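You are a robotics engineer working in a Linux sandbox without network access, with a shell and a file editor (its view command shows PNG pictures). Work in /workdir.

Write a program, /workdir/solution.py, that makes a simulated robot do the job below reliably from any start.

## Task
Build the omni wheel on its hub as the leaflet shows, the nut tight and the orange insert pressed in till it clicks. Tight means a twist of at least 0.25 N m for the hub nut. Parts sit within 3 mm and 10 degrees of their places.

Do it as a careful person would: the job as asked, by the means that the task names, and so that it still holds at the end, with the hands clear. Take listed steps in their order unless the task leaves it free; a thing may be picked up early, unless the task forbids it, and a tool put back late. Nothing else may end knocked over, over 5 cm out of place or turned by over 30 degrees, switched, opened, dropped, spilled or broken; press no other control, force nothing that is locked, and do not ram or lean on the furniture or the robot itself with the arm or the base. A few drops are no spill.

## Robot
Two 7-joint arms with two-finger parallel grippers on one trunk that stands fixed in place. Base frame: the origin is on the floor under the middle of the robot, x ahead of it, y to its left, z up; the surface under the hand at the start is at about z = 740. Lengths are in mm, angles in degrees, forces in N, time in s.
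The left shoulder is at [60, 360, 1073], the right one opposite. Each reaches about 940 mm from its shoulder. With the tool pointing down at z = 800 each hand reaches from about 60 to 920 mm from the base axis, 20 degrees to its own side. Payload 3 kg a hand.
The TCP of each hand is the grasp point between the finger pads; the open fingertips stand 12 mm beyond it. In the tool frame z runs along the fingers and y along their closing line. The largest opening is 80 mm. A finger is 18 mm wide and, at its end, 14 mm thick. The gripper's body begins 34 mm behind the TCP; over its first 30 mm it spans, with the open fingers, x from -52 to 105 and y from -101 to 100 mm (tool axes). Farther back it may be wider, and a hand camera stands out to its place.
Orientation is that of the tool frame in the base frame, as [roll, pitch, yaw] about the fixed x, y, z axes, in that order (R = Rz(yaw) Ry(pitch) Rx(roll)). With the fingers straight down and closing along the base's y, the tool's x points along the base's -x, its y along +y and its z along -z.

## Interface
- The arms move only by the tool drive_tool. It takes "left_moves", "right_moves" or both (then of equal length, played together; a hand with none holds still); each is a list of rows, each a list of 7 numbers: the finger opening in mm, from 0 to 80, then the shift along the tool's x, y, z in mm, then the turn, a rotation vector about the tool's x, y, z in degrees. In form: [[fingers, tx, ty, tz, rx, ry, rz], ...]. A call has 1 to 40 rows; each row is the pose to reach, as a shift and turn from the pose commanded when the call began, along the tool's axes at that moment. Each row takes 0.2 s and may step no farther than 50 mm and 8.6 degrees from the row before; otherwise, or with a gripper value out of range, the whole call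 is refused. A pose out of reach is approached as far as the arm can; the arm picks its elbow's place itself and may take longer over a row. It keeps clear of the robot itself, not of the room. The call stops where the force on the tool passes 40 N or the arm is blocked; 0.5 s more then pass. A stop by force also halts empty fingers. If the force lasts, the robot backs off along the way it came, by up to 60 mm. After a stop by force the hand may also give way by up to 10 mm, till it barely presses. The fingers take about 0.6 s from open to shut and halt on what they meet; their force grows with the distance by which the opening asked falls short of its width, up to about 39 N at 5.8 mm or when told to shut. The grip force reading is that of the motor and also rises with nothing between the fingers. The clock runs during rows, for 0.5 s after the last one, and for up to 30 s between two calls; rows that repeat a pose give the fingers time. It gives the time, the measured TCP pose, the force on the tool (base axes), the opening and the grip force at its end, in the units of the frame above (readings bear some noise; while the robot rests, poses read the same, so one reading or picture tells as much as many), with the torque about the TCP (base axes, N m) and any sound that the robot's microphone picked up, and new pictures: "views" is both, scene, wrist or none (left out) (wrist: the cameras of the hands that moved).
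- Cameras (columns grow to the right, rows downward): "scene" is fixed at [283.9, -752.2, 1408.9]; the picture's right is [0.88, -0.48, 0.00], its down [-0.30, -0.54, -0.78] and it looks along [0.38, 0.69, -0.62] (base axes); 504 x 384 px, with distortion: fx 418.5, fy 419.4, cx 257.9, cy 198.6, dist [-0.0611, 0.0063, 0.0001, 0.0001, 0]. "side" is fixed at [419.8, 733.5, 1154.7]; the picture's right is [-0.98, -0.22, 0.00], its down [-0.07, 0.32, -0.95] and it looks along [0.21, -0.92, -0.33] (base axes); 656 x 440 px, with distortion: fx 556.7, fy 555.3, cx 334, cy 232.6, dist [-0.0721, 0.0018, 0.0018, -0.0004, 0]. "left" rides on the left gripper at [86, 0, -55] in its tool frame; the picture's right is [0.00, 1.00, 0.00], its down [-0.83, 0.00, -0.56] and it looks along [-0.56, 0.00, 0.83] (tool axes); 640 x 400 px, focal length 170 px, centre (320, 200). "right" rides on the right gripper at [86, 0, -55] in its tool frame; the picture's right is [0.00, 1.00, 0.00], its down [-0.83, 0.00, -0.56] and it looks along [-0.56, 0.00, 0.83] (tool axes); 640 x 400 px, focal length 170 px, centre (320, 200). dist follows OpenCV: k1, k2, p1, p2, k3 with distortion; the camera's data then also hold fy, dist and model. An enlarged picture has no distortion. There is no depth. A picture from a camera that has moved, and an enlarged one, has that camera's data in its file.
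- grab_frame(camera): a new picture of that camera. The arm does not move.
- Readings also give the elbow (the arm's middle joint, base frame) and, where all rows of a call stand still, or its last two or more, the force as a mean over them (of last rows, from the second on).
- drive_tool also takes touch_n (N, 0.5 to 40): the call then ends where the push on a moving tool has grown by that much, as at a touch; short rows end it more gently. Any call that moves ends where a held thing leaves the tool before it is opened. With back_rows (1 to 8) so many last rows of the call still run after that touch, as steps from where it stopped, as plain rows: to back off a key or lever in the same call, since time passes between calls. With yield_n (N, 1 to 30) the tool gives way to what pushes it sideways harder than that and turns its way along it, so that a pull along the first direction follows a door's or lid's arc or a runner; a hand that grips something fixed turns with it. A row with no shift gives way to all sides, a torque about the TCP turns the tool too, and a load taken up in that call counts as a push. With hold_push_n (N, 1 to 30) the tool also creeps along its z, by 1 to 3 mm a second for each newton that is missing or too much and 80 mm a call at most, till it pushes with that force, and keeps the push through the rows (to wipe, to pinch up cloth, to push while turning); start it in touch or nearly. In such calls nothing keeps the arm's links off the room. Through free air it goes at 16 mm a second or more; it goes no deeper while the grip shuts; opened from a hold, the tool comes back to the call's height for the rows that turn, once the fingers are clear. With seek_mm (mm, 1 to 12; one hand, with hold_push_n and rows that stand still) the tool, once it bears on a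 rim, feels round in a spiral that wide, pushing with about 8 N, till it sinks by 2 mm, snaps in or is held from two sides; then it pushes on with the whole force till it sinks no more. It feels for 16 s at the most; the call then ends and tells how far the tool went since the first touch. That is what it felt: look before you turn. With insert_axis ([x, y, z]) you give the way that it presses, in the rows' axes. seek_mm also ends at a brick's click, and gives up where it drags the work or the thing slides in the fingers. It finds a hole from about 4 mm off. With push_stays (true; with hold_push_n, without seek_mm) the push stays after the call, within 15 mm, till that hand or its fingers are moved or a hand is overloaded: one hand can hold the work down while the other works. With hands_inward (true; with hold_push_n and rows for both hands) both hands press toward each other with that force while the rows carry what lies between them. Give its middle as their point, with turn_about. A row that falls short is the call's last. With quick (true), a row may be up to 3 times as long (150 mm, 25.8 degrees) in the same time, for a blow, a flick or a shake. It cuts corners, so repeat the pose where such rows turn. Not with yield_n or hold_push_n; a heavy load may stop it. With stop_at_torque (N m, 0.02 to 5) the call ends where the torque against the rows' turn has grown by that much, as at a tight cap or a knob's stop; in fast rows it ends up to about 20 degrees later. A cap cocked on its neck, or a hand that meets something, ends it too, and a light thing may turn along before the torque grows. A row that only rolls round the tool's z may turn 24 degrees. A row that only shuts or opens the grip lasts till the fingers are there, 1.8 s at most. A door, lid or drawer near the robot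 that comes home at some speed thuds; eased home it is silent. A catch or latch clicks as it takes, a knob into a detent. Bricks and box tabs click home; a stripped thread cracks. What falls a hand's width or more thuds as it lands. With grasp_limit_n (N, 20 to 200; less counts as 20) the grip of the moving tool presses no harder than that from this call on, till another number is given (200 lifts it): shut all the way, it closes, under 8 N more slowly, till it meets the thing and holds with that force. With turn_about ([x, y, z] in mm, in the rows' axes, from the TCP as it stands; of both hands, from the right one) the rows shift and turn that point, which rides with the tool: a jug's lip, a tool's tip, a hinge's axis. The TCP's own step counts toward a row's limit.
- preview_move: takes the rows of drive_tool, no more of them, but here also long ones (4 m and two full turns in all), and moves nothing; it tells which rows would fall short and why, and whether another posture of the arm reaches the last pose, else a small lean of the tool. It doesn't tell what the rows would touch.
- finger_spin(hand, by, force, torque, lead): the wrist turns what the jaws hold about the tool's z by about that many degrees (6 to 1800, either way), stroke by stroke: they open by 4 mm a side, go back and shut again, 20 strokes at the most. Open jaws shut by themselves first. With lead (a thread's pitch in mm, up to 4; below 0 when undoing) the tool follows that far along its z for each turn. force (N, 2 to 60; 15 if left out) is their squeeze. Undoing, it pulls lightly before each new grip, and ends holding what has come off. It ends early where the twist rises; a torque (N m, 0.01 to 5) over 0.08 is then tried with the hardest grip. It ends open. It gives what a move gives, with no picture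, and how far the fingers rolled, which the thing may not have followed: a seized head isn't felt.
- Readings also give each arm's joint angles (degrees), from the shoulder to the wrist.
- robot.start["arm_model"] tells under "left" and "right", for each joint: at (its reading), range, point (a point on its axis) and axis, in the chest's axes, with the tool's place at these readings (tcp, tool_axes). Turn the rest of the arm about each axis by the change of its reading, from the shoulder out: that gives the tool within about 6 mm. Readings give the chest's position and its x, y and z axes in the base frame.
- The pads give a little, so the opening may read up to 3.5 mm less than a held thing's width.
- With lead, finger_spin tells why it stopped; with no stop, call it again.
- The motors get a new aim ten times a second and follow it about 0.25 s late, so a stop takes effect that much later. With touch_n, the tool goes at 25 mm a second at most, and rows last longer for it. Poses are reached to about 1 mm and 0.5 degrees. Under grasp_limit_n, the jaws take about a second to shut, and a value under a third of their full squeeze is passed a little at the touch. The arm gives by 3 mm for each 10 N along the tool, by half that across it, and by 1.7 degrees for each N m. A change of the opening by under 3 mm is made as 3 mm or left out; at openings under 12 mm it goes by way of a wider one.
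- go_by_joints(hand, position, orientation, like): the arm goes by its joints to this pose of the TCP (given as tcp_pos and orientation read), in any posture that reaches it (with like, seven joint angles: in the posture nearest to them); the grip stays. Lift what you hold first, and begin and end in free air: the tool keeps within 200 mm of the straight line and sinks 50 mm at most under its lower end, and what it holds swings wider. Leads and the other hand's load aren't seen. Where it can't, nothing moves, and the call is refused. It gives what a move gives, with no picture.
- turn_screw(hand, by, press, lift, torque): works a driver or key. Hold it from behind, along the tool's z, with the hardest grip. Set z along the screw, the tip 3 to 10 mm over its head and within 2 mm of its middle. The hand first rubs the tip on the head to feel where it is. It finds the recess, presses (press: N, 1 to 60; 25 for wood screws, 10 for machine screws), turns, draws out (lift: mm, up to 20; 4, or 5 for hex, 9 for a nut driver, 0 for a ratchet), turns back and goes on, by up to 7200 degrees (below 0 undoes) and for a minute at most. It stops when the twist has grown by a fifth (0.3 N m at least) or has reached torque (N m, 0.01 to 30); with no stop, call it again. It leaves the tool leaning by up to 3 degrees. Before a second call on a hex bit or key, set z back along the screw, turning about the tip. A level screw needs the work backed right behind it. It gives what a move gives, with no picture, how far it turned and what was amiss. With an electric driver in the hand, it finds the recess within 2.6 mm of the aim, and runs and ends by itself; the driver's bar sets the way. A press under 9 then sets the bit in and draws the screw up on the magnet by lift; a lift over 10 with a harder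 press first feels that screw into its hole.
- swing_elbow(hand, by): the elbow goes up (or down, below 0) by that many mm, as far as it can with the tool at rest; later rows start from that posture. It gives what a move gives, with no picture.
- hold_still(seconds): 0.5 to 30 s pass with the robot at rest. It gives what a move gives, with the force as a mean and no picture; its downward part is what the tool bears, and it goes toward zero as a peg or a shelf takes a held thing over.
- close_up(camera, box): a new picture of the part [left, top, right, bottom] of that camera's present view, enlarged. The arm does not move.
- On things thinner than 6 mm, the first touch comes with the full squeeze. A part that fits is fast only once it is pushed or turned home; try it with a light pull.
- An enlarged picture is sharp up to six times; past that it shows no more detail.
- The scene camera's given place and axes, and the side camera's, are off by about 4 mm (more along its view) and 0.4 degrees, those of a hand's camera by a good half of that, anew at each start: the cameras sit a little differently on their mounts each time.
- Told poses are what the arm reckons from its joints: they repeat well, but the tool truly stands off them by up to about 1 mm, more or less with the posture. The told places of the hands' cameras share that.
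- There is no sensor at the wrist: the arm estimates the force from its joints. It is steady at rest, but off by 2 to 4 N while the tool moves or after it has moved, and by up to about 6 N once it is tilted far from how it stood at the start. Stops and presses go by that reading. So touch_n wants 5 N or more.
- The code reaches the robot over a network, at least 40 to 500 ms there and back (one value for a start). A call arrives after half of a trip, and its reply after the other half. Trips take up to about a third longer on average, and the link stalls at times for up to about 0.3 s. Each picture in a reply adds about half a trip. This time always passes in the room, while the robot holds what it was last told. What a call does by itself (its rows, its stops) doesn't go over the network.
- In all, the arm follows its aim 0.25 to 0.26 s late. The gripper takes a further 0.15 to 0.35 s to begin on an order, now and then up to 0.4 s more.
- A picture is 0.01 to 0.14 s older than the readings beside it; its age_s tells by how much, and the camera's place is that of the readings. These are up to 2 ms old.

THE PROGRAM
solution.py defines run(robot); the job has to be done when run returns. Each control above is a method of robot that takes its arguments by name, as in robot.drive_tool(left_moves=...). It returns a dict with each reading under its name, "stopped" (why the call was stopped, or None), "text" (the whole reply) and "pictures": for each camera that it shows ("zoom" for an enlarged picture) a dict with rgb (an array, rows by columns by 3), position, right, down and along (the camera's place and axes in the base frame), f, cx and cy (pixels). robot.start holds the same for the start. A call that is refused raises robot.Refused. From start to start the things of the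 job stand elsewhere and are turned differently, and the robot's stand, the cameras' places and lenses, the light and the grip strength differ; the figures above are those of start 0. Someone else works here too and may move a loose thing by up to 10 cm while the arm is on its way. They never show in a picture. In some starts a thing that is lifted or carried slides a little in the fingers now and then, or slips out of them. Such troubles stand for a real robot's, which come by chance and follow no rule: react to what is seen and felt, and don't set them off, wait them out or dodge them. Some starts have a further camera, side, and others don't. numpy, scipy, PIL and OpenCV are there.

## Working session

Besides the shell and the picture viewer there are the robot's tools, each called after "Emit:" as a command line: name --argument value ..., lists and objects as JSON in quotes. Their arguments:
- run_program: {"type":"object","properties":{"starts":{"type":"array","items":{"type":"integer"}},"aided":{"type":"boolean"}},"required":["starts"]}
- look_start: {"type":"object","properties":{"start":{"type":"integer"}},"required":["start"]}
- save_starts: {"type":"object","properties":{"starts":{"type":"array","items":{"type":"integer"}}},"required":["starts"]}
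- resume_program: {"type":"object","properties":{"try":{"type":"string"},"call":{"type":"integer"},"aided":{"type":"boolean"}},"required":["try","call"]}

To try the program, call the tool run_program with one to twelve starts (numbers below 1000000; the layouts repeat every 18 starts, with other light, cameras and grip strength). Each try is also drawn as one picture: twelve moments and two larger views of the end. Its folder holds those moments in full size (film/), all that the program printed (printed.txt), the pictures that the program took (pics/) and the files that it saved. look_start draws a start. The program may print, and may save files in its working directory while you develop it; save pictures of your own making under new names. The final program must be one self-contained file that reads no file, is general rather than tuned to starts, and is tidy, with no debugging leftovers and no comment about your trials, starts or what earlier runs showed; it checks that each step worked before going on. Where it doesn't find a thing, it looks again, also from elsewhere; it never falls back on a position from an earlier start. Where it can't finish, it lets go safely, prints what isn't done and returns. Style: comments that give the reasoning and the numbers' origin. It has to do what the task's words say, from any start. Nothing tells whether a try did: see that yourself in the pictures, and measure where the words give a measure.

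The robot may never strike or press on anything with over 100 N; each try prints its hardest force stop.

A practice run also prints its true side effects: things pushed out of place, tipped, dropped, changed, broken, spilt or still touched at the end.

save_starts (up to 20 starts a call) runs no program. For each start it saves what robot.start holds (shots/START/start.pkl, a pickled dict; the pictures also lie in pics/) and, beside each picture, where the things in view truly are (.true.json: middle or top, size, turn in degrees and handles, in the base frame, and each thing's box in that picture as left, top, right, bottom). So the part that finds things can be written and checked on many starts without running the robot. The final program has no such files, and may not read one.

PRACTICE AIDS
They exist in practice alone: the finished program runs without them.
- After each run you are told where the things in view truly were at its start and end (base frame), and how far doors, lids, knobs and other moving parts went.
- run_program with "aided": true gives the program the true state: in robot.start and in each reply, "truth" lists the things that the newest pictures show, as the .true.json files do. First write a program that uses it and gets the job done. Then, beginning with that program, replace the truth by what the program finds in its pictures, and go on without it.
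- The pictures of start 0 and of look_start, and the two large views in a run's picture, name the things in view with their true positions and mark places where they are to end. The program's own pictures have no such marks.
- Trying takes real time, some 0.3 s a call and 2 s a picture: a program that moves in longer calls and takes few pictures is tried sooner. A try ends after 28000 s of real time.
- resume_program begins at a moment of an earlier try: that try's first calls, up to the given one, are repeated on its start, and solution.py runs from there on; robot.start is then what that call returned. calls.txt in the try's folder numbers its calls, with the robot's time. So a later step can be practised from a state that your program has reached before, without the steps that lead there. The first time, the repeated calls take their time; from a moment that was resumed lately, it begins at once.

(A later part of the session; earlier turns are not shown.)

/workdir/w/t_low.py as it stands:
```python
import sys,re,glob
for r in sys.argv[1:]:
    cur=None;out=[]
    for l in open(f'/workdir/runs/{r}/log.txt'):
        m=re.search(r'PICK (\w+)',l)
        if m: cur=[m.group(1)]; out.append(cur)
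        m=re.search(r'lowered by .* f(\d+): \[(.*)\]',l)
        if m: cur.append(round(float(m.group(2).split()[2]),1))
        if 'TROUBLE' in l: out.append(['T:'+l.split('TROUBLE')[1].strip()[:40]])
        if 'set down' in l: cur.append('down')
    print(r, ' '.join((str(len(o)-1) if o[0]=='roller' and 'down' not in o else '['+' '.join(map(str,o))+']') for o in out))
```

Emit:
run_program --starts '[100,101,102,103,104,105,106,107,108,109,110,111]'

```text
start 100: the program ran to its end; ended at 810 s after 468 calls; force stops 0; side effects: none; picture: runs/030_start100/film.png
truly, at the start (base frame, mm): white middle plate middle [828.0, 172.0, 755.0], turned -11.0 degrees; blue top plate middle [824.0, -153.0, 749.0], turned -108.0 degrees; red roller middle [535.0, 255.0, 750.0], turned -32.0 degrees; red roller middle [680.0, 334.0, 750.0], turned -83.0 degrees; red roller middle [838.0, 42.0, 750.0], turned 141.0 degrees; red roller middle [574.0, 152.0, 750.0], turned -108.0 degrees; red roller middle [535.0, -165.0, 750.0], turned 110.0 degrees; red roller middle [670.0, 215.0, 758.0], turned 112.0 degrees; red roller middle [522.0, -236.0, 750.0], turned -46.0 degrees; red roller middle [509.0, -61.0, 750.0], turned -4.0 degrees; red roller middle [713.0, -105.0, 758.0], turned 162.0 degrees; red roller middle [854.0, -18.0, 750.0], turned 73.0 degrees; red roller middle [737.0, -298.0, 750.0], turned 112.0 degrees; red roller middle [677.0, -289.0, 750.0], turned -142.0 degrees; hub nut middle [519.0, 15.0, 745.0], turned -147.0 degrees; orange hub insert middle [614.0, 84.0, 749.0], turned 81.0 degrees
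truly, at the end (base frame, mm): white middle plate middle [740.0, 10.0, 788.0], turned -34.0 degrees; blue top plate middle [740.0, 10.0, 804.0], turned -94.0 degrees; red roller middle [718.0, 57.0, 792.0], turned -64.0 degrees; red roller middle [792.0, 7.0, 792.0], turned 176.0 degrees; red roller middle [697.0, 40.0, 770.0], turned 146.0 degrees; red roller middle [694.0, -12.0, 770.0], turned 26.0 degrees; red roller middle [783.0, -19.0, 770.0], turned 146.0 degrees; red roller middle [744.0, 62.0, 770.0], turned 86.0 degrees; red roller middle [770.0, 54.0, 792.0], turned 56.0 degrees; red roller middle [736.0, -42.0, 770.0], turned -94.0 degrees; red roller middle [688.0, 15.0, 792.0], turned 176.0 degrees; red roller middle [787.0, 33.0, 770.0], turned 26.0 degrees; red roller middle [763.0, -37.0, 792.0], turned 116.0 degrees; red roller middle [711.0, -32.0, 792.0], turned -124.0 degrees; hub nut middle [740.0, 10.0, 818.0], turned -149.0 degrees; orange hub insert middle [740.0, 10.0, 825.0], turned 24.0 degrees
The wheel is built.
calls 468 time 809.9

start 101: the program ran to its end; ended at 851 s after 450 calls; force stops 1, the hardest at 40 N; side effects: none; picture: runs/030_start101/film.png
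truly, at the start (base frame, mm): white middle plate middle [753.0, 151.0, 755.0], turned -87.0 degrees; blue top plate middle [756.0, -227.0, 749.0], turned 4.0 degrees; red roller middle [761.0, 254.0, 750.0], turned -63.0 degrees; red roller middle [813.0, 29.0, 750.0], turned 133.0 degrees; red roller middle [793.0, -37.0, 750.0], turned 66.0 degrees; red roller middle [505.0, 145.0, 750.0], turned -64.0 degrees; red roller middle [553.0, -47.0, 750.0], turned -17.0 degrees; red roller middle [654.0, 313.0, 750.0], turned -107.0 degrees; red roller middle [419.0, -98.0, 750.0], turned -12.0 degrees; red roller middle [504.0, -248.0, 750.0], turned -33.0 degrees; red roller middle [461.0, -48.0, 750.0], turned 7.0 degrees; red roller middle [606.0, -189.0, 758.0], turned -62.0 degrees; red roller middle [514.0, -133.0, 750.0], turned 131.0 degrees; red roller middle [731.0, -334.0, 750.0], turned 54.0 degrees; hub nut middle [523.0, 57.0, 745.0], turned -33.0 degrees; orange hub insert middle [712.0, -93.0, 749.0], turned -90.0 degrees
truly, at the end (base frame, mm): white middle plate middle [690.0, 10.0, 788.0], turned -93.0 degrees; blue top plate middle [690.0, 10.0, 804.0], turned 27.0 degrees; red roller middle [693.0, 62.0, 770.0], turned -93.0 degrees; red roller middle [742.0, 7.0, 792.0], turned 177.0 degrees; red roller middle [662.0, -33.0, 792.0], turned 57.0 degrees; red roller middle [643.0, -13.0, 770.0], turned -153.0 degrees; red roller middle [734.0, -18.0, 770.0], turned -33.0 degrees; red roller middle [719.0, 54.0, 792.0], turned -123.0 degrees; red roller middle [638.0, 13.0, 792.0], turned -3.0 degrees; red roller middle [714.0, -36.0, 792.0], turned -63.0 degrees; red roller middle [736.0, 34.0, 770.0], turned 27.0 degrees; red roller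 middle [646.0, 39.0, 770.0], turned -33.0 degrees; red roller middle [687.0, -42.0, 770.0], turned 87.0 degrees; red roller middle [667.0, 57.0, 792.0], turned -63.0 degrees; hub nut middle [690.0, 10.0, 818.0], turned -42.0 degrees; orange hub insert middle [690.0, 10.0, 825.0], turned -95.0 degrees
Looking again, since the roller slipped from the fingers
The wheel is built.
calls 450 time 851.0

start 102: the program ran to its end; ended at 917 s after 524 calls; force stops 0; side effects: none; picture: runs/030_start102/film.png
truly, at the start (base frame, mm): white middle plate middle [766.0, 252.0, 755.0], turned 30.0 degrees; blue top plate middle [780.0, -102.0, 749.0], turned -95.0 degrees; red roller middle [472.0, 105.0, 750.0], turned -27.0 degrees; red roller middle [470.0, 52.0, 750.0], turned 98.0 degrees; red roller middle [532.0, 54.0, 750.0], turned 2.0 degrees; red roller middle [526.0, 313.0, 750.0], turned -96.0 degrees; red roller middle [494.0, 172.0, 750.0], turned 116.0 degrees; red roller middle [625.0, 335.0, 750.0], turned -157.0 degrees; red roller middle [409.0, 161.0, 750.0], turned 21.0 degrees; red roller middle [581.0, 56.0, 750.0], turned -17.0 degrees; red roller middle [769.0, -219.0, 750.0], turned 77.0 degrees; red roller middle [530.0, -103.0, 750.0], turned 168.0 degrees; red roller middle [573.0, -260.0, 750.0], turned 51.0 degrees; red roller middle [493.0, -13.0, 750.0], turned -4.0 degrees; hub nut middle [823.0, 18.0, 745.0], turned -4.0 degrees; orange hub insert middle [647.0, -230.0, 749.0], turned 55.0 degrees
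truly, at the end (base frame, mm): white middle plate middle [690.0, 60.0, 788.0], turned 30.0 degrees; blue top plate middle [690.0, 60.0, 804.0], turned -90.0 degrees; red roller middle [735.0, 34.0, 770.0], turned -30.0 degrees; red roller middle [690.0, 112.0, 770.0], turned 90.0 degrees; red roller middle [735.0, 86.0, 770.0], turned 30.0 degrees; red roller middle [716.0, 105.0, 792.0], turned -120.0 degrees; red roller middle [690.0, 8.0, 770.0], turned 90.0 degrees; red roller middle [742.0, 59.0, 792.0], turned -180.0 degrees; red roller middle [663.0, 15.0, 792.0], turned 60.0 degrees; red roller middle [645.0, 87.0, 770.0], turned -30.0 degrees; red roller middle [716.0, 15.0, 792.0], turned 120.0 degrees; red roller middle [638.0, 60.0, 792.0], turned 180.0 degrees; red roller middle [664.0, 105.0, 792.0], turned -60.0 degrees; red roller middle [645.0, 34.0, 770.0], turned 30.0 degrees; hub nut middle [690.0, 60.0, 819.0], turned 83.0 degrees; orange hub insert middle [647.0, -230.0, 749.0], turned 55.0 degrees
Looking again, since the fingers closed to 0.0 mm on the nut
Looking again, since the controller broke the call off; the robot may have moved
Looking again, since the nut slipped from the fingers
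Looking again, since the right hand did not arrive: stopped in row 2 (right hand): the held thing left the tool; the commanded pose is now the measured one
The hands could not be taken away, since the nut slipped from the fingers
Not done: not in the wheel: 1 x nut, 1 x insert.
calls 524 time 917.3

start 103: the program ran to its end; ended at 755 s after 459 calls; force stops 0; side effects: none; picture: runs/030_start103/film.png
truly, at the start (base frame, mm): white middle plate middle [784.0, 277.0, 755.0], turned -12.0 degrees; blue top plate middle [764.0, -161.0, 749.0], turned 87.0 degrees; red roller middle [634.0, 391.0, 750.0], turned 127.0 degrees; red roller middle [659.0, 186.0, 758.0], turned 96.0 degrees; red roller middle [478.0, 176.0, 750.0], turned -109.0 degrees; red roller middle [819.0, 66.0, 750.0], turned 8.0 degrees; red roller middle [522.0, 25.0, 750.0], turned 4.0 degrees; red roller middle [406.0, 235.0, 750.0], turned 110.0 degrees; red roller middle [445.0, -89.0, 750.0], turned 158.0 degrees; red roller middle [605.0, -232.0, 750.0], turned -135.0 degrees; red roller middle [588.0, -190.0, 750.0], turned 40.0 degrees; red roller middle [716.0, 169.0, 750.0], turned -64.0 degrees; red roller middle [544.0, -36.0, 750.0], turned -170.0 degrees; red roller middle [444.0, 58.0, 750.0], turned -11.0 degrees; hub nut middle [817.0, 153.0, 745.0], turned 180.0 degrees; orange hub insert middle [449.0, -32.0, 749.0], turned 96.0 degrees
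truly, at the end (base frame, mm): white middle plate middle [690.0, 60.0, 788.0], turned -32.0 degrees; blue top plate middle [690.0, 60.0, 804.0], turned 88.0 degrees; red roller middle [717.0, 104.0, 792.0], turned 58.0 degrees; red roller middle [735.0, 85.0, 770.0], turned 28.0 degrees; red roller middle [689.0, 8.0, 770.0], turned -92.0 degrees; red roller middle [742.0, 58.0, 792.0], turned -1.0 degrees; red roller middle [644.0, 36.0, 770.0], turned 28.0 degrees; red roller middle [665.0, 106.0, 792.0], turned 118.0 degrees; red roller middle [638.0, 61.0, 792.0], turned 179.0 degrees; red roller middle [715.0, 14.0, 792.0], turned -62.0 degrees; red roller middle [663.0, 16.0, 792.0], turned 58.0 degrees; red roller middle [691.0, 112.0, 770.0], turned -92.0 degrees; red roller middle [646.0, 87.0, 770.0], turned 148.0 degrees; red roller middle [734.0, 33.0, 770.0], turned -32.0 degrees; hub nut middle [690.0, 60.0, 818.0], turned -173.0 degrees; orange hub insert middle [690.0, 60.0, 825.0], turned 149.0 degrees
Looking again, since the controller broke the call off; the robot may have moved
The wheel is built.
calls 459 time 755.4

start 104: the program ran to its end; ended at 823 s after 464 calls; force stops 0; side effects: none; picture: runs/030_start104/film.png
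truly, at the start (base frame, mm): white middle plate middle [777.0, 349.0, 755.0], turned 74.0 degrees; blue top plate middle [776.0, -115.0, 749.0], turned -112.0 degrees; red roller middle [710.0, 213.0, 750.0], turned -92.0 degrees; red roller middle [567.0, 397.0, 750.0], turned 128.0 degrees; red roller middle [588.0, 153.0, 750.0], turned -82.0 degrees; red roller middle [554.0, 62.0, 750.0], turned 105.0 degrees; red roller middle [516.0, 294.0, 750.0], turned -55.0 degrees; red roller middle [833.0, 233.0, 750.0], turned -78.0 degrees; red roller middle [696.0, -236.0, 750.0], turned 134.0 degrees; red roller middle [418.0, -68.0, 750.0], turned -57.0 degrees; red roller middle [485.0, -42.0, 750.0], turned -124.0 degrees; red roller middle [523.0, 199.0, 750.0], turned -65.0 degrees; red roller middle [452.0, 78.0, 750.0], turned 82.0 degrees; red roller middle [558.0, -45.0, 750.0], turned 165.0 degrees; hub nut middle [797.0, 54.0, 745.0], turned 20.0 degrees; orange hub insert middle [800.0, 135.0, 749.0], turned -147.0 degrees
truly, at the end (base frame, mm): white middle plate middle [690.0, 110.0, 788.0], turned 29.0 degrees; blue top plate middle [690.0, 110.0, 804.0], turned -91.0 degrees; red roller middle [691.0, 162.0, 770.0], turned -91.0 degrees; red roller middle [637.0, 112.0, 792.0], turned 179.0 degrees; red roller middle [645.0, 137.0, 770.0], turned -31.0 degrees; red roller middle [736.0, 135.0, 770.0], turned 28.0 degrees; red roller middle [665.0, 156.0, 792.0], turned -61.0 degrees; red roller middle [742.0, 108.0, 792.0], turned 179.0 degrees; red roller middle [714.0, 64.0, 792.0], turned 119.0 degrees; red roller middle [662.0, 66.0, 792.0], turned 59.0 degrees; red roller middle [717.0, 154.0, 792.0], turned -122.0 degrees; red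 roller middle [644.0, 85.0, 770.0], turned 29.0 degrees; red roller middle [735.0, 83.0, 770.0], turned -31.0 degrees; red roller middle [688.0, 58.0, 770.0], turned 89.0 degrees; hub nut middle [690.0, 110.0, 818.0], turned 1.0 degrees; orange hub insert middle [690.0, 110.0, 825.0], turned -151.0 degrees
The wheel is built.
calls 464 time 823.4

start 105: the program ran to its end; ended at 747 s after 428 calls; force stops 1, the hardest at 40 N; side effects: none; picture: runs/030_start105/film.png
truly, at the start (base frame, mm): white middle plate middle [764.0, 379.0, 755.0], turned 147.0 degrees; blue top plate middle [799.0, -116.0, 749.0], turned 179.0 degrees; red roller middle [494.0, 245.0, 750.0], turned -92.0 degrees; red roller middle [501.0, 203.0, 750.0], turned -99.0 degrees; red roller middle [754.0, 213.0, 750.0], turned -44.0 degrees; red roller middle [823.0, 190.0, 750.0], turned 180.0 degrees; red roller middle [793.0, 99.0, 750.0], turned -79.0 degrees; red roller middle [720.0, 221.0, 750.0], turned 146.0 degrees; red roller middle [675.0, -228.0, 750.0], turned -93.0 degrees; red roller middle [615.0, -205.0, 750.0], turned 20.0 degrees; red roller middle [529.0, 138.0, 750.0], turned -98.0 degrees; red roller middle [496.0, -37.0, 750.0], turned 98.0 degrees; red roller middle [738.0, 14.0, 750.0], turned -5.0 degrees; red roller middle [444.0, 188.0, 750.0], turned -11.0 degrees; hub nut middle [608.0, 148.0, 745.0], turned -143.0 degrees; orange hub insert middle [522.0, 52.0, 749.0], turned -28.0 degrees
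truly, at the end (base frame, mm): white middle plate middle [690.0, 110.0, 788.0], turned 146.0 degrees; blue top plate middle [690.0, 110.0, 804.0], turned -154.0 degrees; red roller middle [719.0, 153.0, 792.0], turned -124.0 degrees; red roller middle [686.0, 59.0, 770.0], turned -94.0 degrees; red roller middle [712.0, 63.0, 792.0], turned -64.0 degrees; red roller middle [647.0, 139.0, 770.0], turned 146.0 degrees; red roller middle [733.0, 82.0, 770.0], turned 146.0 degrees; red roller middle [693.0, 162.0, 770.0], turned 86.0 degrees; red roller middle [638.0, 114.0, 792.0], turned 176.0 degrees; red roller middle [661.0, 67.0, 792.0], turned 56.0 degrees; red roller middle [643.0, 87.0, 770.0], turned 26.0 degrees; red roller middle [666.0, 157.0, 792.0], turned 116.0 degrees; red roller middle [737.0, 133.0, 770.0], turned 26.0 degrees; red roller middle [742.0, 107.0, 792.0], turned -4.0 degrees; hub nut middle [690.0, 110.0, 818.0], turned -146.0 degrees; orange hub insert middle [690.0, 110.0, 825.0], turned -33.0 degrees
The wheel is built.
calls 428 time 747.3

start 106: the program ran to its end; ended at 968 s after 564 calls; force stops 0; side effects: none; picture: runs/030_start106/film.png
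truly, at the start (base frame, mm): white middle plate middle [751.0, 290.0, 755.0], turned -84.0 degrees; blue top plate middle [750.0, -33.0, 749.0], turned -97.0 degrees; red roller middle [532.0, 449.0, 750.0], turned 20.0 degrees; red roller middle [627.0, 254.0, 758.0], turned 89.0 degrees; red roller middle [528.0, 240.0, 750.0], turned 135.0 degrees; red roller middle [532.0, 384.0, 750.0], turned 13.0 degrees; red roller middle [455.0, 269.0, 750.0], turned -159.0 degrees; red roller middle [417.0, 104.0, 750.0], turned 2.0 degrees; red roller middle [527.0, 57.0, 750.0], turned -65.0 degrees; red roller middle [624.0, -214.0, 750.0], turned -66.0 degrees; red roller middle [574.0, -134.0, 758.0], turned -2.0 degrees; red roller middle [596.0, 45.0, 750.0], turned 89.0 degrees; red roller middle [516.0, -27.0, 750.0], turned 158.0 degrees; red roller middle [811.0, 61.0, 750.0], turned -86.0 degrees; hub nut middle [526.0, 159.0, 745.0], turned -19.0 degrees; orange hub insert middle [526.0, -134.0, 749.0], turned -49.0 degrees
truly, at the end (base frame, mm): white middle plate middle [690.0, 110.0, 788.0], turned -90.0 degrees; blue top plate middle [690.0, 110.0, 804.0], turned -90.0 degrees; red roller middle [716.0, 65.0, 792.0], turned -60.0 degrees; red roller middle [735.0, 136.0, 770.0], turned 30.0 degrees; red roller middle [645.0, 83.0, 770.0], turned -150.0 degrees; red roller middle [664.0, 155.0, 792.0], turned -60.0 degrees; red roller middle [742.0, 111.0, 792.0], turned -180.0 degrees; red roller middle [638.0, 110.0, 792.0], turned 0.0 degrees; red roller middle [645.0, 136.0, 770.0], turned -30.0 degrees; red roller middle [665.0, 65.0, 792.0], turned -120.0 degrees; red roller middle [735.0, 85.0, 770.0], turned -30.0 degrees; red roller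 middle [690.0, 162.0, 770.0], turned 90.0 degrees; red roller middle [689.0, 58.0, 770.0], turned 90.0 degrees; red roller middle [716.0, 155.0, 792.0], turned -120.0 degrees; hub nut middle [690.0, 110.0, 818.0], turned -20.0 degrees; orange hub insert middle [526.0, -134.0, 749.0], turned -49.0 degrees
Looking again, since the white plate is no longer where it was
Looking again, since the controller broke the call off; the robot may have moved
Looking again, since the nut slipped from the fingers
Looking again, since the nut slipped from the fingers
Looking again, since the nut slipped from the fingers
Not done: not in the wheel: 1 x nut, 1 x insert.
calls 564 time 967.9

start 107: the program ran to its end; ended at 959 s after 551 calls; force stops 0; side effects: none; picture: runs/030_start107/film.png
truly, at the start (base frame, mm): white middle plate middle [768.0, 252.0, 755.0], turned -76.0 degrees; blue top plate middle [754.0, -74.0, 749.0], turned 0.0 degrees; red roller middle [622.0, 330.0, 750.0], turned 45.0 degrees; red roller middle [785.0, 128.0, 750.0], turned -36.0 degrees; red roller middle [528.0, 70.0, 750.0], turned 42.0 degrees; red roller middle [586.0, 194.0, 758.0], turned 65.0 degrees; red roller middle [442.0, 91.0, 750.0], turned 30.0 degrees; red roller middle [523.0, -13.0, 750.0], turned 16.0 degrees; red roller middle [430.0, 186.0, 750.0], turned 85.0 degrees; red roller middle [519.0, -71.0, 750.0], turned -85.0 degrees; red roller middle [525.0, -201.0, 750.0], turned -36.0 degrees; red roller middle [617.0, -287.0, 750.0], turned -172.0 degrees; red roller middle [744.0, -254.0, 750.0], turned 27.0 degrees; red roller middle [424.0, -37.0, 750.0], turned 77.0 degrees; hub nut middle [465.0, 262.0, 745.0], turned 10.0 degrees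; orange hub insert middle [814.0, 54.0, 749.0], turned -7.0 degrees
truly, at the end (base frame, mm): white middle plate middle [690.0, 60.0, 788.0], turned -93.0 degrees; blue top plate middle [690.0, 60.0, 804.0], turned 27.0 degrees; red roller middle [733.0, 32.0, 770.0], turned -33.0 degrees; red roller middle [667.0, 107.0, 792.0], turned -63.0 degrees; red roller middle [643.0, 37.0, 770.0], turned 27.0 degrees; red roller middle [694.0, 112.0, 770.0], turned 87.0 degrees; red roller middle [687.0, 8.0, 770.0], turned 86.0 degrees; red roller middle [736.0, 84.0, 770.0], turned 27.0 degrees; red roller middle [742.0, 58.0, 792.0], turned -3.0 degrees; red roller middle [647.0, 89.0, 770.0], turned -33.0 degrees; red roller middle [638.0, 64.0, 792.0], turned -3.0 degrees; red roller middle [714.0, 14.0, 792.0], turned -63.0 degrees; red roller middle [661.0, 17.0, 792.0], turned 57.0 degrees; red roller middle [718.0, 104.0, 792.0], turned 56.0 degrees; hub nut middle [690.0, 60.0, 818.0], turned -2.0 degrees; orange hub insert middle [690.0, 60.0, 825.0], turned 28.0 degrees
Looking again, since the fingers closed to 0.0 mm on the nut
Looking again, since the controller broke the call off; the robot may have moved
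Looking again, since the nut slipped from the fingers
The wheel is built.
calls 551 time 959.2

start 108: the program ran to its end; ended at 819 s after 475 calls; force stops 0; side effects: none; picture: runs/030_start108/film.png
truly, at the start (base frame, mm): white middle plate middle [757.0, 72.0, 755.0], turned 104.0 degrees; blue top plate middle [766.0, -336.0, 749.0], turned -170.0 degrees; red roller middle [810.0, -124.0, 750.0], turned 154.0 degrees; red roller middle [638.0, 201.0, 750.0], turned -120.0 degrees; red roller middle [486.0, -174.0, 750.0], turned 107.0 degrees; red roller middle [595.0, -51.0, 750.0], turned -11.0 degrees; red roller middle [553.0, -44.0, 750.0], turned -81.0 degrees; red roller middle [540.0, -134.0, 750.0], turned -12.0 degrees; red roller middle [380.0, -25.0, 750.0], turned 75.0 degrees; red roller middle [752.0, -190.0, 750.0], turned 132.0 degrees; red roller middle [453.0, -9.0, 750.0], turned 72.0 degrees; red roller middle [551.0, -303.0, 750.0], turned -10.0 degrees; red roller middle [588.0, -130.0, 750.0], turned -15.0 degrees; red roller middle [446.0, -345.0, 750.0], turned -56.0 degrees; hub nut middle [518.0, -298.0, 745.0], turned -81.0 degrees; orange hub insert middle [813.0, -63.0, 749.0], turned -60.0 degrees
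truly, at the end (base frame, mm): white middle plate middle [690.0, -90.0, 788.0], turned 87.0 degrees; blue top plate middle [690.0, -90.0, 804.0], turned -153.0 degrees; red roller middle [638.0, -87.0, 792.0], turned 176.0 degrees; red roller middle [667.0, -44.0, 792.0], turned -63.0 degrees; red roller middle [737.0, -67.0, 770.0], turned -154.0 degrees; red roller middle [647.0, -62.0, 770.0], turned -33.0 degrees; red roller middle [643.0, -113.0, 770.0], turned -153.0 degrees; red roller middle [694.0, -38.0, 770.0], turned 87.0 degrees; red roller middle [662.0, -133.0, 792.0], turned 57.0 degrees; red roller middle [687.0, -142.0, 770.0], turned 86.0 degrees; red roller middle [719.0, -46.0, 792.0], turned 57.0 degrees; red roller middle [742.0, -93.0, 792.0], turned -3.0 degrees; red roller middle [734.0, -119.0, 770.0], turned -33.0 degrees; red roller middle [713.0, -137.0, 792.0], turned -63.0 degrees; hub nut middle [690.0, -90.0, 818.0], turned -88.0 degrees; orange hub insert middle [690.0, -90.0, 825.0], turned -93.0 degrees
Looking again, since the nut is no longer where it was
The wheel is built.
calls 475 time 819.1

start 109: the program ran to its end; ended at 720 s after 430 calls; force stops 0; side effects: none; picture: runs/030_start109/film.png
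truly, at the start (base frame, mm): white middle plate middle [779.0, 166.0, 755.0], turned -20.0 degrees; blue top plate middle [767.0, -163.0, 749.0], turned -167.0 degrees; red roller middle [850.0, 296.0, 750.0], turned 89.0 degrees; red roller middle [599.0, 70.0, 750.0], turned 163.0 degrees; red roller middle [582.0, -5.0, 750.0], turned 15.0 degrees; red roller middle [458.0, 47.0, 750.0], turned -44.0 degrees; red roller middle [680.0, 300.0, 750.0], turned -121.0 degrees; red roller middle [642.0, 336.0, 750.0], turned 55.0 degrees; red roller middle [566.0, -80.0, 750.0], turned -59.0 degrees; red roller middle [657.0, -102.0, 758.0], turned -96.0 degrees; red roller middle [600.0, -223.0, 758.0], turned -87.0 degrees; red roller middle [658.0, -327.0, 750.0], turned 155.0 degrees; red roller middle [422.0, -201.0, 750.0], turned 58.0 degrees; red roller middle [532.0, -264.0, 750.0], turned 76.0 degrees; hub nut middle [492.0, -69.0, 745.0], turned -34.0 degrees; orange hub insert middle [524.0, -185.0, 749.0], turned 66.0 degrees
truly, at the end (base frame, mm): white middle plate middle [690.0, 10.0, 788.0], turned -34.0 degrees; blue top plate middle [690.0, 10.0, 804.0], turned -154.0 degrees; red roller middle [742.0, 6.0, 792.0], turned -4.0 degrees; red roller middle [647.0, 39.0, 770.0], turned 146.0 degrees; red roller middle [644.0, -13.0, 770.0], turned 26.0 degrees; red roller middle [694.0, 62.0, 770.0], turned -94.0 degrees; red roller middle [638.0, 14.0, 792.0], turned 176.0 degrees; red roller middle [719.0, 53.0, 792.0], turned 56.0 degrees; red roller middle [734.0, -19.0, 770.0], turned -34.0 degrees; red roller middle [687.0, -42.0, 770.0], turned -94.0 degrees; red roller middle [737.0, 33.0, 770.0], turned -154.0 degrees; red roller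 middle [713.0, -37.0, 792.0], turned 116.0 degrees; red roller middle [662.0, -33.0, 792.0], turned 56.0 degrees; red roller middle [667.0, 57.0, 792.0], turned 116.0 degrees; hub nut middle [690.0, 10.0, 818.0], turned -39.0 degrees; orange hub insert middle [690.0, 10.0, 825.0], turned 88.0 degrees
The wheel is built.
calls 430 time 720.2

start 110: the program ran to its end; ended at 788 s after 444 calls; force stops 0; side effects: none; picture: runs/030_start110/film.png
truly, at the start (base frame, mm): white middle plate middle [774.0, 202.0, 755.0], turned 90.0 degrees; blue top plate middle [749.0, -185.0, 749.0], turned 177.0 degrees; red roller middle [484.0, -109.0, 750.0], turned -74.0 degrees; red roller middle [465.0, 100.0, 750.0], turned 32.0 degrees; red roller middle [596.0, 273.0, 750.0], turned 86.0 degrees; red roller middle [672.0, 268.0, 750.0], turned 100.0 degrees; red roller middle [785.0, 62.0, 750.0], turned 168.0 degrees; red roller middle [538.0, 47.0, 750.0], turned -135.0 degrees; red roller middle [738.0, -291.0, 750.0], turned -78.0 degrees; red roller middle [810.0, -344.0, 750.0], turned -48.0 degrees; red roller middle [563.0, -358.0, 750.0], turned -22.0 degrees; red roller middle [798.0, -6.0, 750.0], turned -49.0 degrees; red roller middle [468.0, 7.0, 750.0], turned 83.0 degrees; red roller middle [562.0, -2.0, 750.0], turned 83.0 degrees; hub nut middle [413.0, -151.0, 745.0], turned 93.0 degrees; orange hub insert middle [816.0, -85.0, 749.0], turned 101.0 degrees
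truly, at the end (base frame, mm): white middle plate middle [690.0, -40.0, 788.0], turned 86.0 degrees; blue top plate middle [690.0, -40.0, 804.0], turned -154.0 degrees; red roller middle [693.0, 12.0, 770.0], turned -94.0 degrees; red roller middle [719.0, 4.0, 792.0], turned 56.0 degrees; red roller middle [638.0, -37.0, 792.0], turned 176.0 degrees; red roller middle [662.0, -83.0, 792.0], turned -124.0 degrees; red roller middle [647.0, -11.0, 770.0], turned 146.0 degrees; red roller middle [643.0, -63.0, 770.0], turned -154.0 degrees; red roller middle [733.0, -69.0, 770.0], turned -34.0 degrees; red roller middle [713.0, -87.0, 792.0], turned -64.0 degrees; red roller middle [742.0, -43.0, 792.0], turned -4.0 degrees; red roller middle [667.0, 7.0, 792.0], turned -64.0 degrees; red roller middle [737.0, -17.0, 770.0], turned 26.0 degrees; red roller middle [687.0, -92.0, 770.0], turned 86.0 degrees; hub nut middle [690.0, -40.0, 818.0], turned 92.0 degrees; orange hub insert middle [690.0, -40.0, 825.0], turned 89.0 degrees
The wheel is built.
calls 444 time 787.7

start 111: the program ran to its end; ended at 867 s after 513 calls; force stops 1, the hardest at 40 N; side effects: none; picture: runs/030_start111/film.png
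truly, at the start (base frame, mm): white middle plate middle [767.0, 173.0, 755.0], turned 91.0 degrees; blue top plate middle [771.0, -187.0, 749.0], turned -3.0 degrees; red roller middle [516.0, 340.0, 750.0], turned -83.0 degrees; red roller middle [686.0, 321.0, 750.0], turned 58.0 degrees; red roller middle [522.0, 16.0, 750.0], turned 68.0 degrees; red roller middle [462.0, 155.0, 750.0], turned 110.0 degrees; red roller middle [822.0, -65.0, 750.0], turned 9.0 degrees; red roller middle [760.0, 284.0, 750.0], turned -48.0 degrees; red roller middle [746.0, -77.0, 750.0], turned -87.0 degrees; red roller middle [703.0, -300.0, 750.0], turned -12.0 degrees; red roller middle [455.0, 17.0, 750.0], turned -32.0 degrees; red roller middle [798.0, 1.0, 750.0], turned 63.0 degrees; red roller middle [528.0, -222.0, 750.0], turned 3.0 degrees; red roller middle [640.0, -185.0, 758.0], turned -34.0 degrees; hub nut middle [458.0, -211.0, 745.0], turned 12.0 degrees; orange hub insert middle [590.0, -24.0, 749.0], turned 110.0 degrees
truly, at the end (base frame, mm): white middle plate middle [690.0, 10.0, 788.0], turned 88.0 degrees; blue top plate middle [690.0, 10.0, 804.0], turned 28.0 degrees; red roller middle [717.0, 55.0, 792.0], turned -122.0 degrees; red roller middle [666.0, 57.0, 792.0], turned -62.0 degrees; red roller middle [644.0, -14.0, 770.0], turned 28.0 degrees; red roller middle [736.0, 36.0, 770.0], turned 28.0 degrees; red roller middle [638.0, 12.0, 792.0], turned -2.0 degrees; red roller middle [742.0, 9.0, 792.0], turned 178.0 degrees; red roller middle [688.0, -42.0, 770.0], turned -92.0 degrees; red roller middle [715.0, -36.0, 792.0], turned -62.0 degrees; red roller middle [646.0, 38.0, 770.0], turned -32.0 degrees; red roller middle [691.0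, 62.0, 770.0], turned 89.0 degrees; red roller middle [663.0, -34.0, 792.0], turned 58.0 degrees; red roller middle [734.0, -17.0, 770.0], turned -31.0 degrees; hub nut middle [690.0, 10.0, 818.0], turned 5.0 degrees; orange hub insert middle [690.0, 10.0, 825.0], turned 86.0 degrees
Looking again, since a roller does not lie right in its seat
Looking again, since the white plate slipped from the fingers
The wheel is built.
calls 513 time 866.6
```

```bash
cd /workdir; python w/t_low.py $(ls runs | grep ^030); for s in 102; do echo == $s; sed -n '/PICK nut/,$p' runs/030_start$s/log.txt | cut -c1-190 | head -70; done
```

```text
030_start100 [roller 758.5 down] [roller 759.2 down] [roller 756.6 down] 1 1 1 1 1 1 [white 809.2] 1 1 1 1 1 2 [top 819.7] [nut 832.9] [insert 843.5 843.1 842.9 843.1 838.3 847.4]
030_start101 [roller 758.2 down] [roller 755.4 down] 1 1 1 1 1 1 [white 808.0] 2 1 1 0 [T:the roller slipped from the fingers] 1 1 1 [top 818.3] [nut 831.4] [insert 838.8 847.7]
030_start102 [nut 755.6 down] 1 1 1 1 1 2 [white 808.2] 1 1 1 1 1 2 [top 825.8 826.6 820.9 817.8] [nut] [T:the fingers closed to 0.0 mm on the nut] [nut 831.3] [nut] [T:the nut slipped from the fingers] [nut] [T:the right hand did not arrive: stopped i] [T:the nut slipped from the fingers]
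030_start103 1 1 1 1 1 1 [white 808.4] 1 1 1 1 1 1 [top 817.8] [nut 833.0] [nut] [insert 843.4 843.7 838.4 847.6]
030_start104 [roller 755.0 down] [nut 754.8 down] 1 1 1 1 1 1 [white 812.9 809.2] 1 1 1 1 1 1 [top 816.9] [nut 831.6] [insert 844.7 844.3 844.4 844.6 844.2 839.5 847.7]
030_start105 [roller 756.2 down] [nut 753.5 down] 1 1 1 1 1 1 [white 807.5] 1 1 1 1 1 1 [top 819.2] [nut 833.2] [insert 837.0 846.7]
030_start106 [roller 754.1 down] 2 1 2 1 1 1 [white] [T:the white plate is no longer where it wa] [white 808.8] 1 1 1 1 1 1 [top 818.3] [nut 830.6] [nut] [T:the nut slipped from the fingers] [nut] [T:the nut slipped from the fingers] [nut] [T:the nut slipped from the fingers]
030_start107 [insert 764.0 down] 1 1 1 1 1 1 [roller 757.9 down] [white 808.1] 1 1 1 1 1 1 [top 820.5 817.7] [nut] [T:the fingers closed to 0.0 mm on the nut] [nut 832.4] [nut] [T:the nut slipped from the fingers] [nut] [insert 843.3 838.5 847.8]
030_start108 [insert 765.2 down] 1 1 2 1 1 1 [roller 764.6 down] [white 807.8] 2 1 2 1 1 1 [top 817.1] [nut] [T:the nut is no longer where it was] [nut 831.7] [insert 838.6 847.5]
030_start109 1 1 1 1 1 1 [white 808.4] 1 1 1 1 1 [roller 758.9 down] 1 [top 825.0 821.9 822.0 822.4 822.1 822.5 816.9] [nut 831.4] [insert 838.1 847.7]
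030_start110 [insert 763.4 down] [roller 758.8 down] 1 1 1 1 1 1 [white 808.4] 1 1 1 1 1 1 [top 817.9] [nut 832.8] [insert 844.0 843.5 839.1 847.6]
030_start111 [roller 755.0 down] 1 1 1 1 [T:a roller does not lie right in its seat] 1 1 [white] [T:the white plate slipped from the fingers] [white 807.5] 1 1 1 1 1 1 [top 826.1 818.4] [nut 832.5] [insert 846.0 845.8 845.8 841.2 849.0]
== 102
[  45   83.3] PICK nut left c5.6 w48 o60 [823.29  19.66 738.24] h0.0 t0.0 -> [ 504.   -184.    739.79] lean [ -5.43 -20.28] [ 0. 21.] yaw 165 0
[  47  102.7]    fit nut 0.90 [821.41  19.68 738.61] h-0.0 t0.8 d[-1.88  0.02  0.37][ 0.42  0.71 -0.01]
[  49  105.4]    aligned [-0.66  0.09  0.58][ 0.  -0.2 -0. ]
[  52  111.0]    got w47.2 held [-2.24  0.   17.25]
[  53  115.6]    from [448.4 -87.1 773.8]
[  54  119.0]    lowered by 19.5 f6: [448.8 -87.3 755.6]
[  56  122.5] set down [452.35 -89.39 739.79] h149.9 t0.0
[  57  122.5] PICK roller left c0.5 w30 o37.0 [581.1   56.71 748.18] h73.5 t0.0 -> [644.9   86.76 773.79] lean [ 0. -0.] [-1.99 -3.47] yaw -17 -30
[  60  130.8]    fit roller 1.00 [580.36  56.97 749.26] h72.9 t0.0 d[0.04 0.78 1.08][-0.    0.04 -0.59]
[  62  133.5]    aligned [-0.49 -0.45 -0.04][-0.1  -0.    0.09]
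[  65  138.4]    got w29.0 held [ 0.11  0.   15.65]
[  67  140.4]    fit roller 0.90 [646.66  87.24 795.05] h-119.8 t4.1 d[-1.2   1.92 -0.07][ 0.    0.23 -0.21]
[  67  140.4]    held [-1.81  1.2  15.72] [-0.18  0.18 90.21]
[  68  140.4]    fit bottom plate 0.88 [689.46  61.76 772.57] h30.0 t0.1 d[ 0.14  0.78 -0.52][ 0.01 -0.05 -0.15]
[  68  140.4]    fit bottom plate 0.88 [689.46  61.76 772.57] h30.0 t0.1 d[ 0.19  0.77 -0.52][ 0.01 -0.05 -4.14]
[  68  140.4]    fit bottom plate 0.88 [689.46  61.76 772.57] h30.0 t0.1 d[ 0.08  0.79 -0.52][ 0.02 -0.05  3.85]
[  75  147.0]    aligned [ 0.22  0.   -0.45][-0.37 -0.1   0.4 ]
[  75  147.0]    from [641.4  88.2 798.2]
[  76  149.4]    lowered by 12.3 f5: [641.4  88.6 785.9]
[  79  152.7]    fit roller 1.00 [644.02  88.05 770.22] h-120.1 t0.0 d[-0.03 -0.8   0.47][ 0.   -0.09 -0.1 ]
[  80  152.7] PICK roller left c0.5 w30 o37.0 [532.4   54.62 748.57] h92.7 t0.0 -> [734.52  86.86 773.79] lean [ 0. -0.] [-2.    3.46] yaw -177 -150
[  83  159.9]    fit roller 1.00 [531.08  55.21 748.66] h92.6 t0.1 d[0.65 1.3  0.08][ 0.   -0.05 -0.15]
[  86  163.3]    aligned [-0.36 -0.41  0.76][ 0.   -0.1   0.38]
[  89  168.2]    got w29.0 held [-0.49  0.   15.74]
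[  91  171.7]    fit roller 0.88 [732.57  87.88 796.47] h119.9 t4.3 d[1.47 0.52 0.21][-0.    0.19 -0.15]
[  91  171.7]    held [-1.01 -1.47 15.53] [-0.15  0.15 90.15]
[  92  171.7]    fit bottom plate 0.84 [688.82  61.53 772.39] h30.1 t0.2 d[-0.54  0.9  -0.69][ 0.08 -0.14  0.14]
[  92  171.7]    fit bottom plate 0.84 [688.82  61.53 772.39] h30.1 t0.2 d[-0.47  0.94 -0.69][ 0.07 -0.14 -3.86]
[  92  171.7]    fit bottom plate 0.84 [688.82  61.54 772.39] h30.1 t0.2 d[-0.6   0.87 -0.69][ 0.08 -0.14  4.14]
[  93  173.1]    aligned [-0.06  0.08  0.39][0.34 0.1  0.18]
[  93  173.1]    from [736.1  87.1 797.2]
[  94  175.5]    lowered by 11.3 f5: [736.2  86.9 785.8]
[  97  178.6]    fit roller 0.94 [734.16  87.02 770.6 ] h119.9 t0.2 d[-0.71 -0.3   0.88][-0.   -0.03 -0.27]
[  98  178.6] PICK roller left c0.5 w30 o37.0 [492.55 -12.08 748.28] h86.2 t0.0 -> [645.02  35.07 773.79] lean [ 0. -0.] [ 0. -0.] yaw -4 30
[ 101  186.0]    fit roller 1.00 [492.54 -11.12 749.29] h86.0 t0.1 d[0.95 0.07 1.01][-0.   -0.14 -0.17]
[ 103  188.7]    aligned [0.38 0.5  0.49][-0.1  0.3  0.2]
[ 106  193.6]    got w29.0 held [ 0.26  0.   15.71]
[ 108  196.3]    fit roller 0.82 [644.92  37.08 794.69] h-59.5 t0.5 d[-1.32  0.52 -0.3 ][-0.   -0.22  0.2 ]
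[ 108  196.3]    fit roller 0.92 [644.75  37.   794.88] h-58.6 t11.9 d[-1.33 -7.85  1.26][ 0.   -1.62  1.42]
[ 108  196.3]    fit roller 0.92 [644.73  36.98 794.9 ] h-58.6 t2.1 d[-1.32 -4.69 -0.09][ 0.   -1.83  1.09]
[ 108  196.3]    fit roller 0.92 [644.74  37.   794.87] h-58.7 t12.5 d[-1.34 -1.27 -0.79][ 0.   -2.04  0.61]
[ 108  196.3]    fit roller 0.92 [644.75  37.   794.87] h-58.6 t11.9 d[-1.33 -6.81  6.15][ 0.   -1.62  1.42]
[ 108  196.3]    fit roller 0.92 [644.73  36.98 794.9 ] h-58.6 t2.1 d[-1.32 -4.69  4.91][ 0.   -1.83  1.09]
[ 108  196.3]    fit roller 0.92 [644.74  37.   794.87] h-58.7 t12.5 d[-1.34 -2.31  4.1 ][ 0.   -2.04  0.61]
[ 108  196.3]    fit roller 0.92 [644.75  36.99 794.88] h-58.6 t11.9 d[-1.33 -2.96  0.22][ 0.   -1.62  1.42]
[ 108  196.3]    fit roller 0.92 [644.73  36.98 794.9 ] h-58.6 t2.1 d[-1.32  0.3  -0.09][ 0.   -1.83  1.09]
[ 108  196.3]    fit roller 0.92 [644.74  37.   794.88] h-58.7 t12.5 d[-1.34  3.61  0.25][ 0.   -2.04  0.61]
[ 108  196.3]    fit roller 0.92 [644.75  37.   794.88] h-58.6 t11.9 d[-1.33 -1.92  5.11][ 0.   -1.62  1.42]
[ 108  196.3]    fit roller 0.92 [644.73  36.98 794.9 ] h-58.6 t2.1 d[-1.32  0.31  4.91][ 0.   -1.83  1.09]
[ 108  196.3]    fit roller 0.92 [644.74  37.   794.87] h-58.7 t12.5 d[-1.34  2.58  5.14][ 0.   -2.04  0.61]
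[ 108  196.3]    fit roller 0.92 [644.75  36.99 794.88] h-58.6 t11.9 d[-1.33  1.93 -0.82][ 0.   -1.62  1.42]
[ 108  196.3]    fit roller 0.92 [644.73  36.98 794.9 ] h-58.6 t2.1 d[-1.32  5.3  -0.09][ 0.   -1.83  1.08]
[ 108  196.3]    fit roller 0.92 [644.74  37.   794.88] h-58.7 t12.5 d[-1.34  8.5   1.29][ 0.   -2.04  0.61]
[ 108  196.3]    fit roller 0.92 [644.75  36.99 794.88] h-58.6 t11.9 d[-1.33  2.97  4.07][ 0.   -1.62  1.42]
[ 108  196.3]    fit roller 0.92 [644.79  37.07 794.81] h-58.7 t2.2 d[-1.37  5.41  4.82][ 0.01 -1.94  0.96]
[ 108  196.3]    fit roller 0.22 [639.38  33.65 788.91] h-59.4 t12.3 d[-1.18  2.57 -1.  ][-0.   -0.54  0.23]
[ 108  196.3]    held [-0.27  1.32 16.  ] [ 0.17 -0.17 89.8 ]
[ 109  196.3]    fit bottom plate 0.79 [688.96  61.67 772.76] h30.0 t0.0 d[-0.35  0.96 -0.33][-0.03  0.02 -0.11]
[ 109  196.3]    fit bottom plate 0.79 [688.96  61.68 772.76] h30.0 t0.0 d[-0.28  0.98 -0.33][-0.03  0.02 -4.1 ]
[ 109  196.3]    fit bottom plate 0.79 [688.96  61.67 772.76] h30.0 t0.0 d[-0.41  0.93 -0.33][-0.04  0.02  3.89]
[ 115  202.5]    aligned [-0.1   0.07 -0.08][0.49 0.3  0.02]
[ 115  202.5]    from [644.7  34.6 798.5]
[ 116  204.9]    lowered by 12.0 f5: [644.8  34.9 786.5]
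[ 119  208.0]    fit roller 0.94 [644.08  36.26 770.45] h-60.2 t0.2 d[-0.44  0.13  0.47][-0.   -0.16 -0.2 ]
[ 120  208.0] PICK roller left c0.5 w30 o37.0 [470.26  52.89 747.88] h8.2 t0.0 -> [689.72 112.72 773.79] lean [ 0. -0.] [ 0. -0.] yaw -82 -90
[ 122  213.3]    fit roller 1.00 [469.05  52.48 748.79] h7.9 t0.1 d[-1.26 -0.24  0.9 ][-0.   -0.08 -0.3 ]
[ 124  216.1]    aligned [-0.43 -0.41  0.89][-0.    0.2   0.18]
[ 127  220.8]    got w29.0 held [-0.16  0.   16.12]
[ 129  223.9]    fit roller 0.93 [688.6  111.32 795.16] h-179.7 t0.2 d[0.81 1.62 0.18][-0.   -0.22  0.21]
[ 129  223.9]    held [-1.78 -0.81 15.94] [ 0.17 -0.17 89.79]
```

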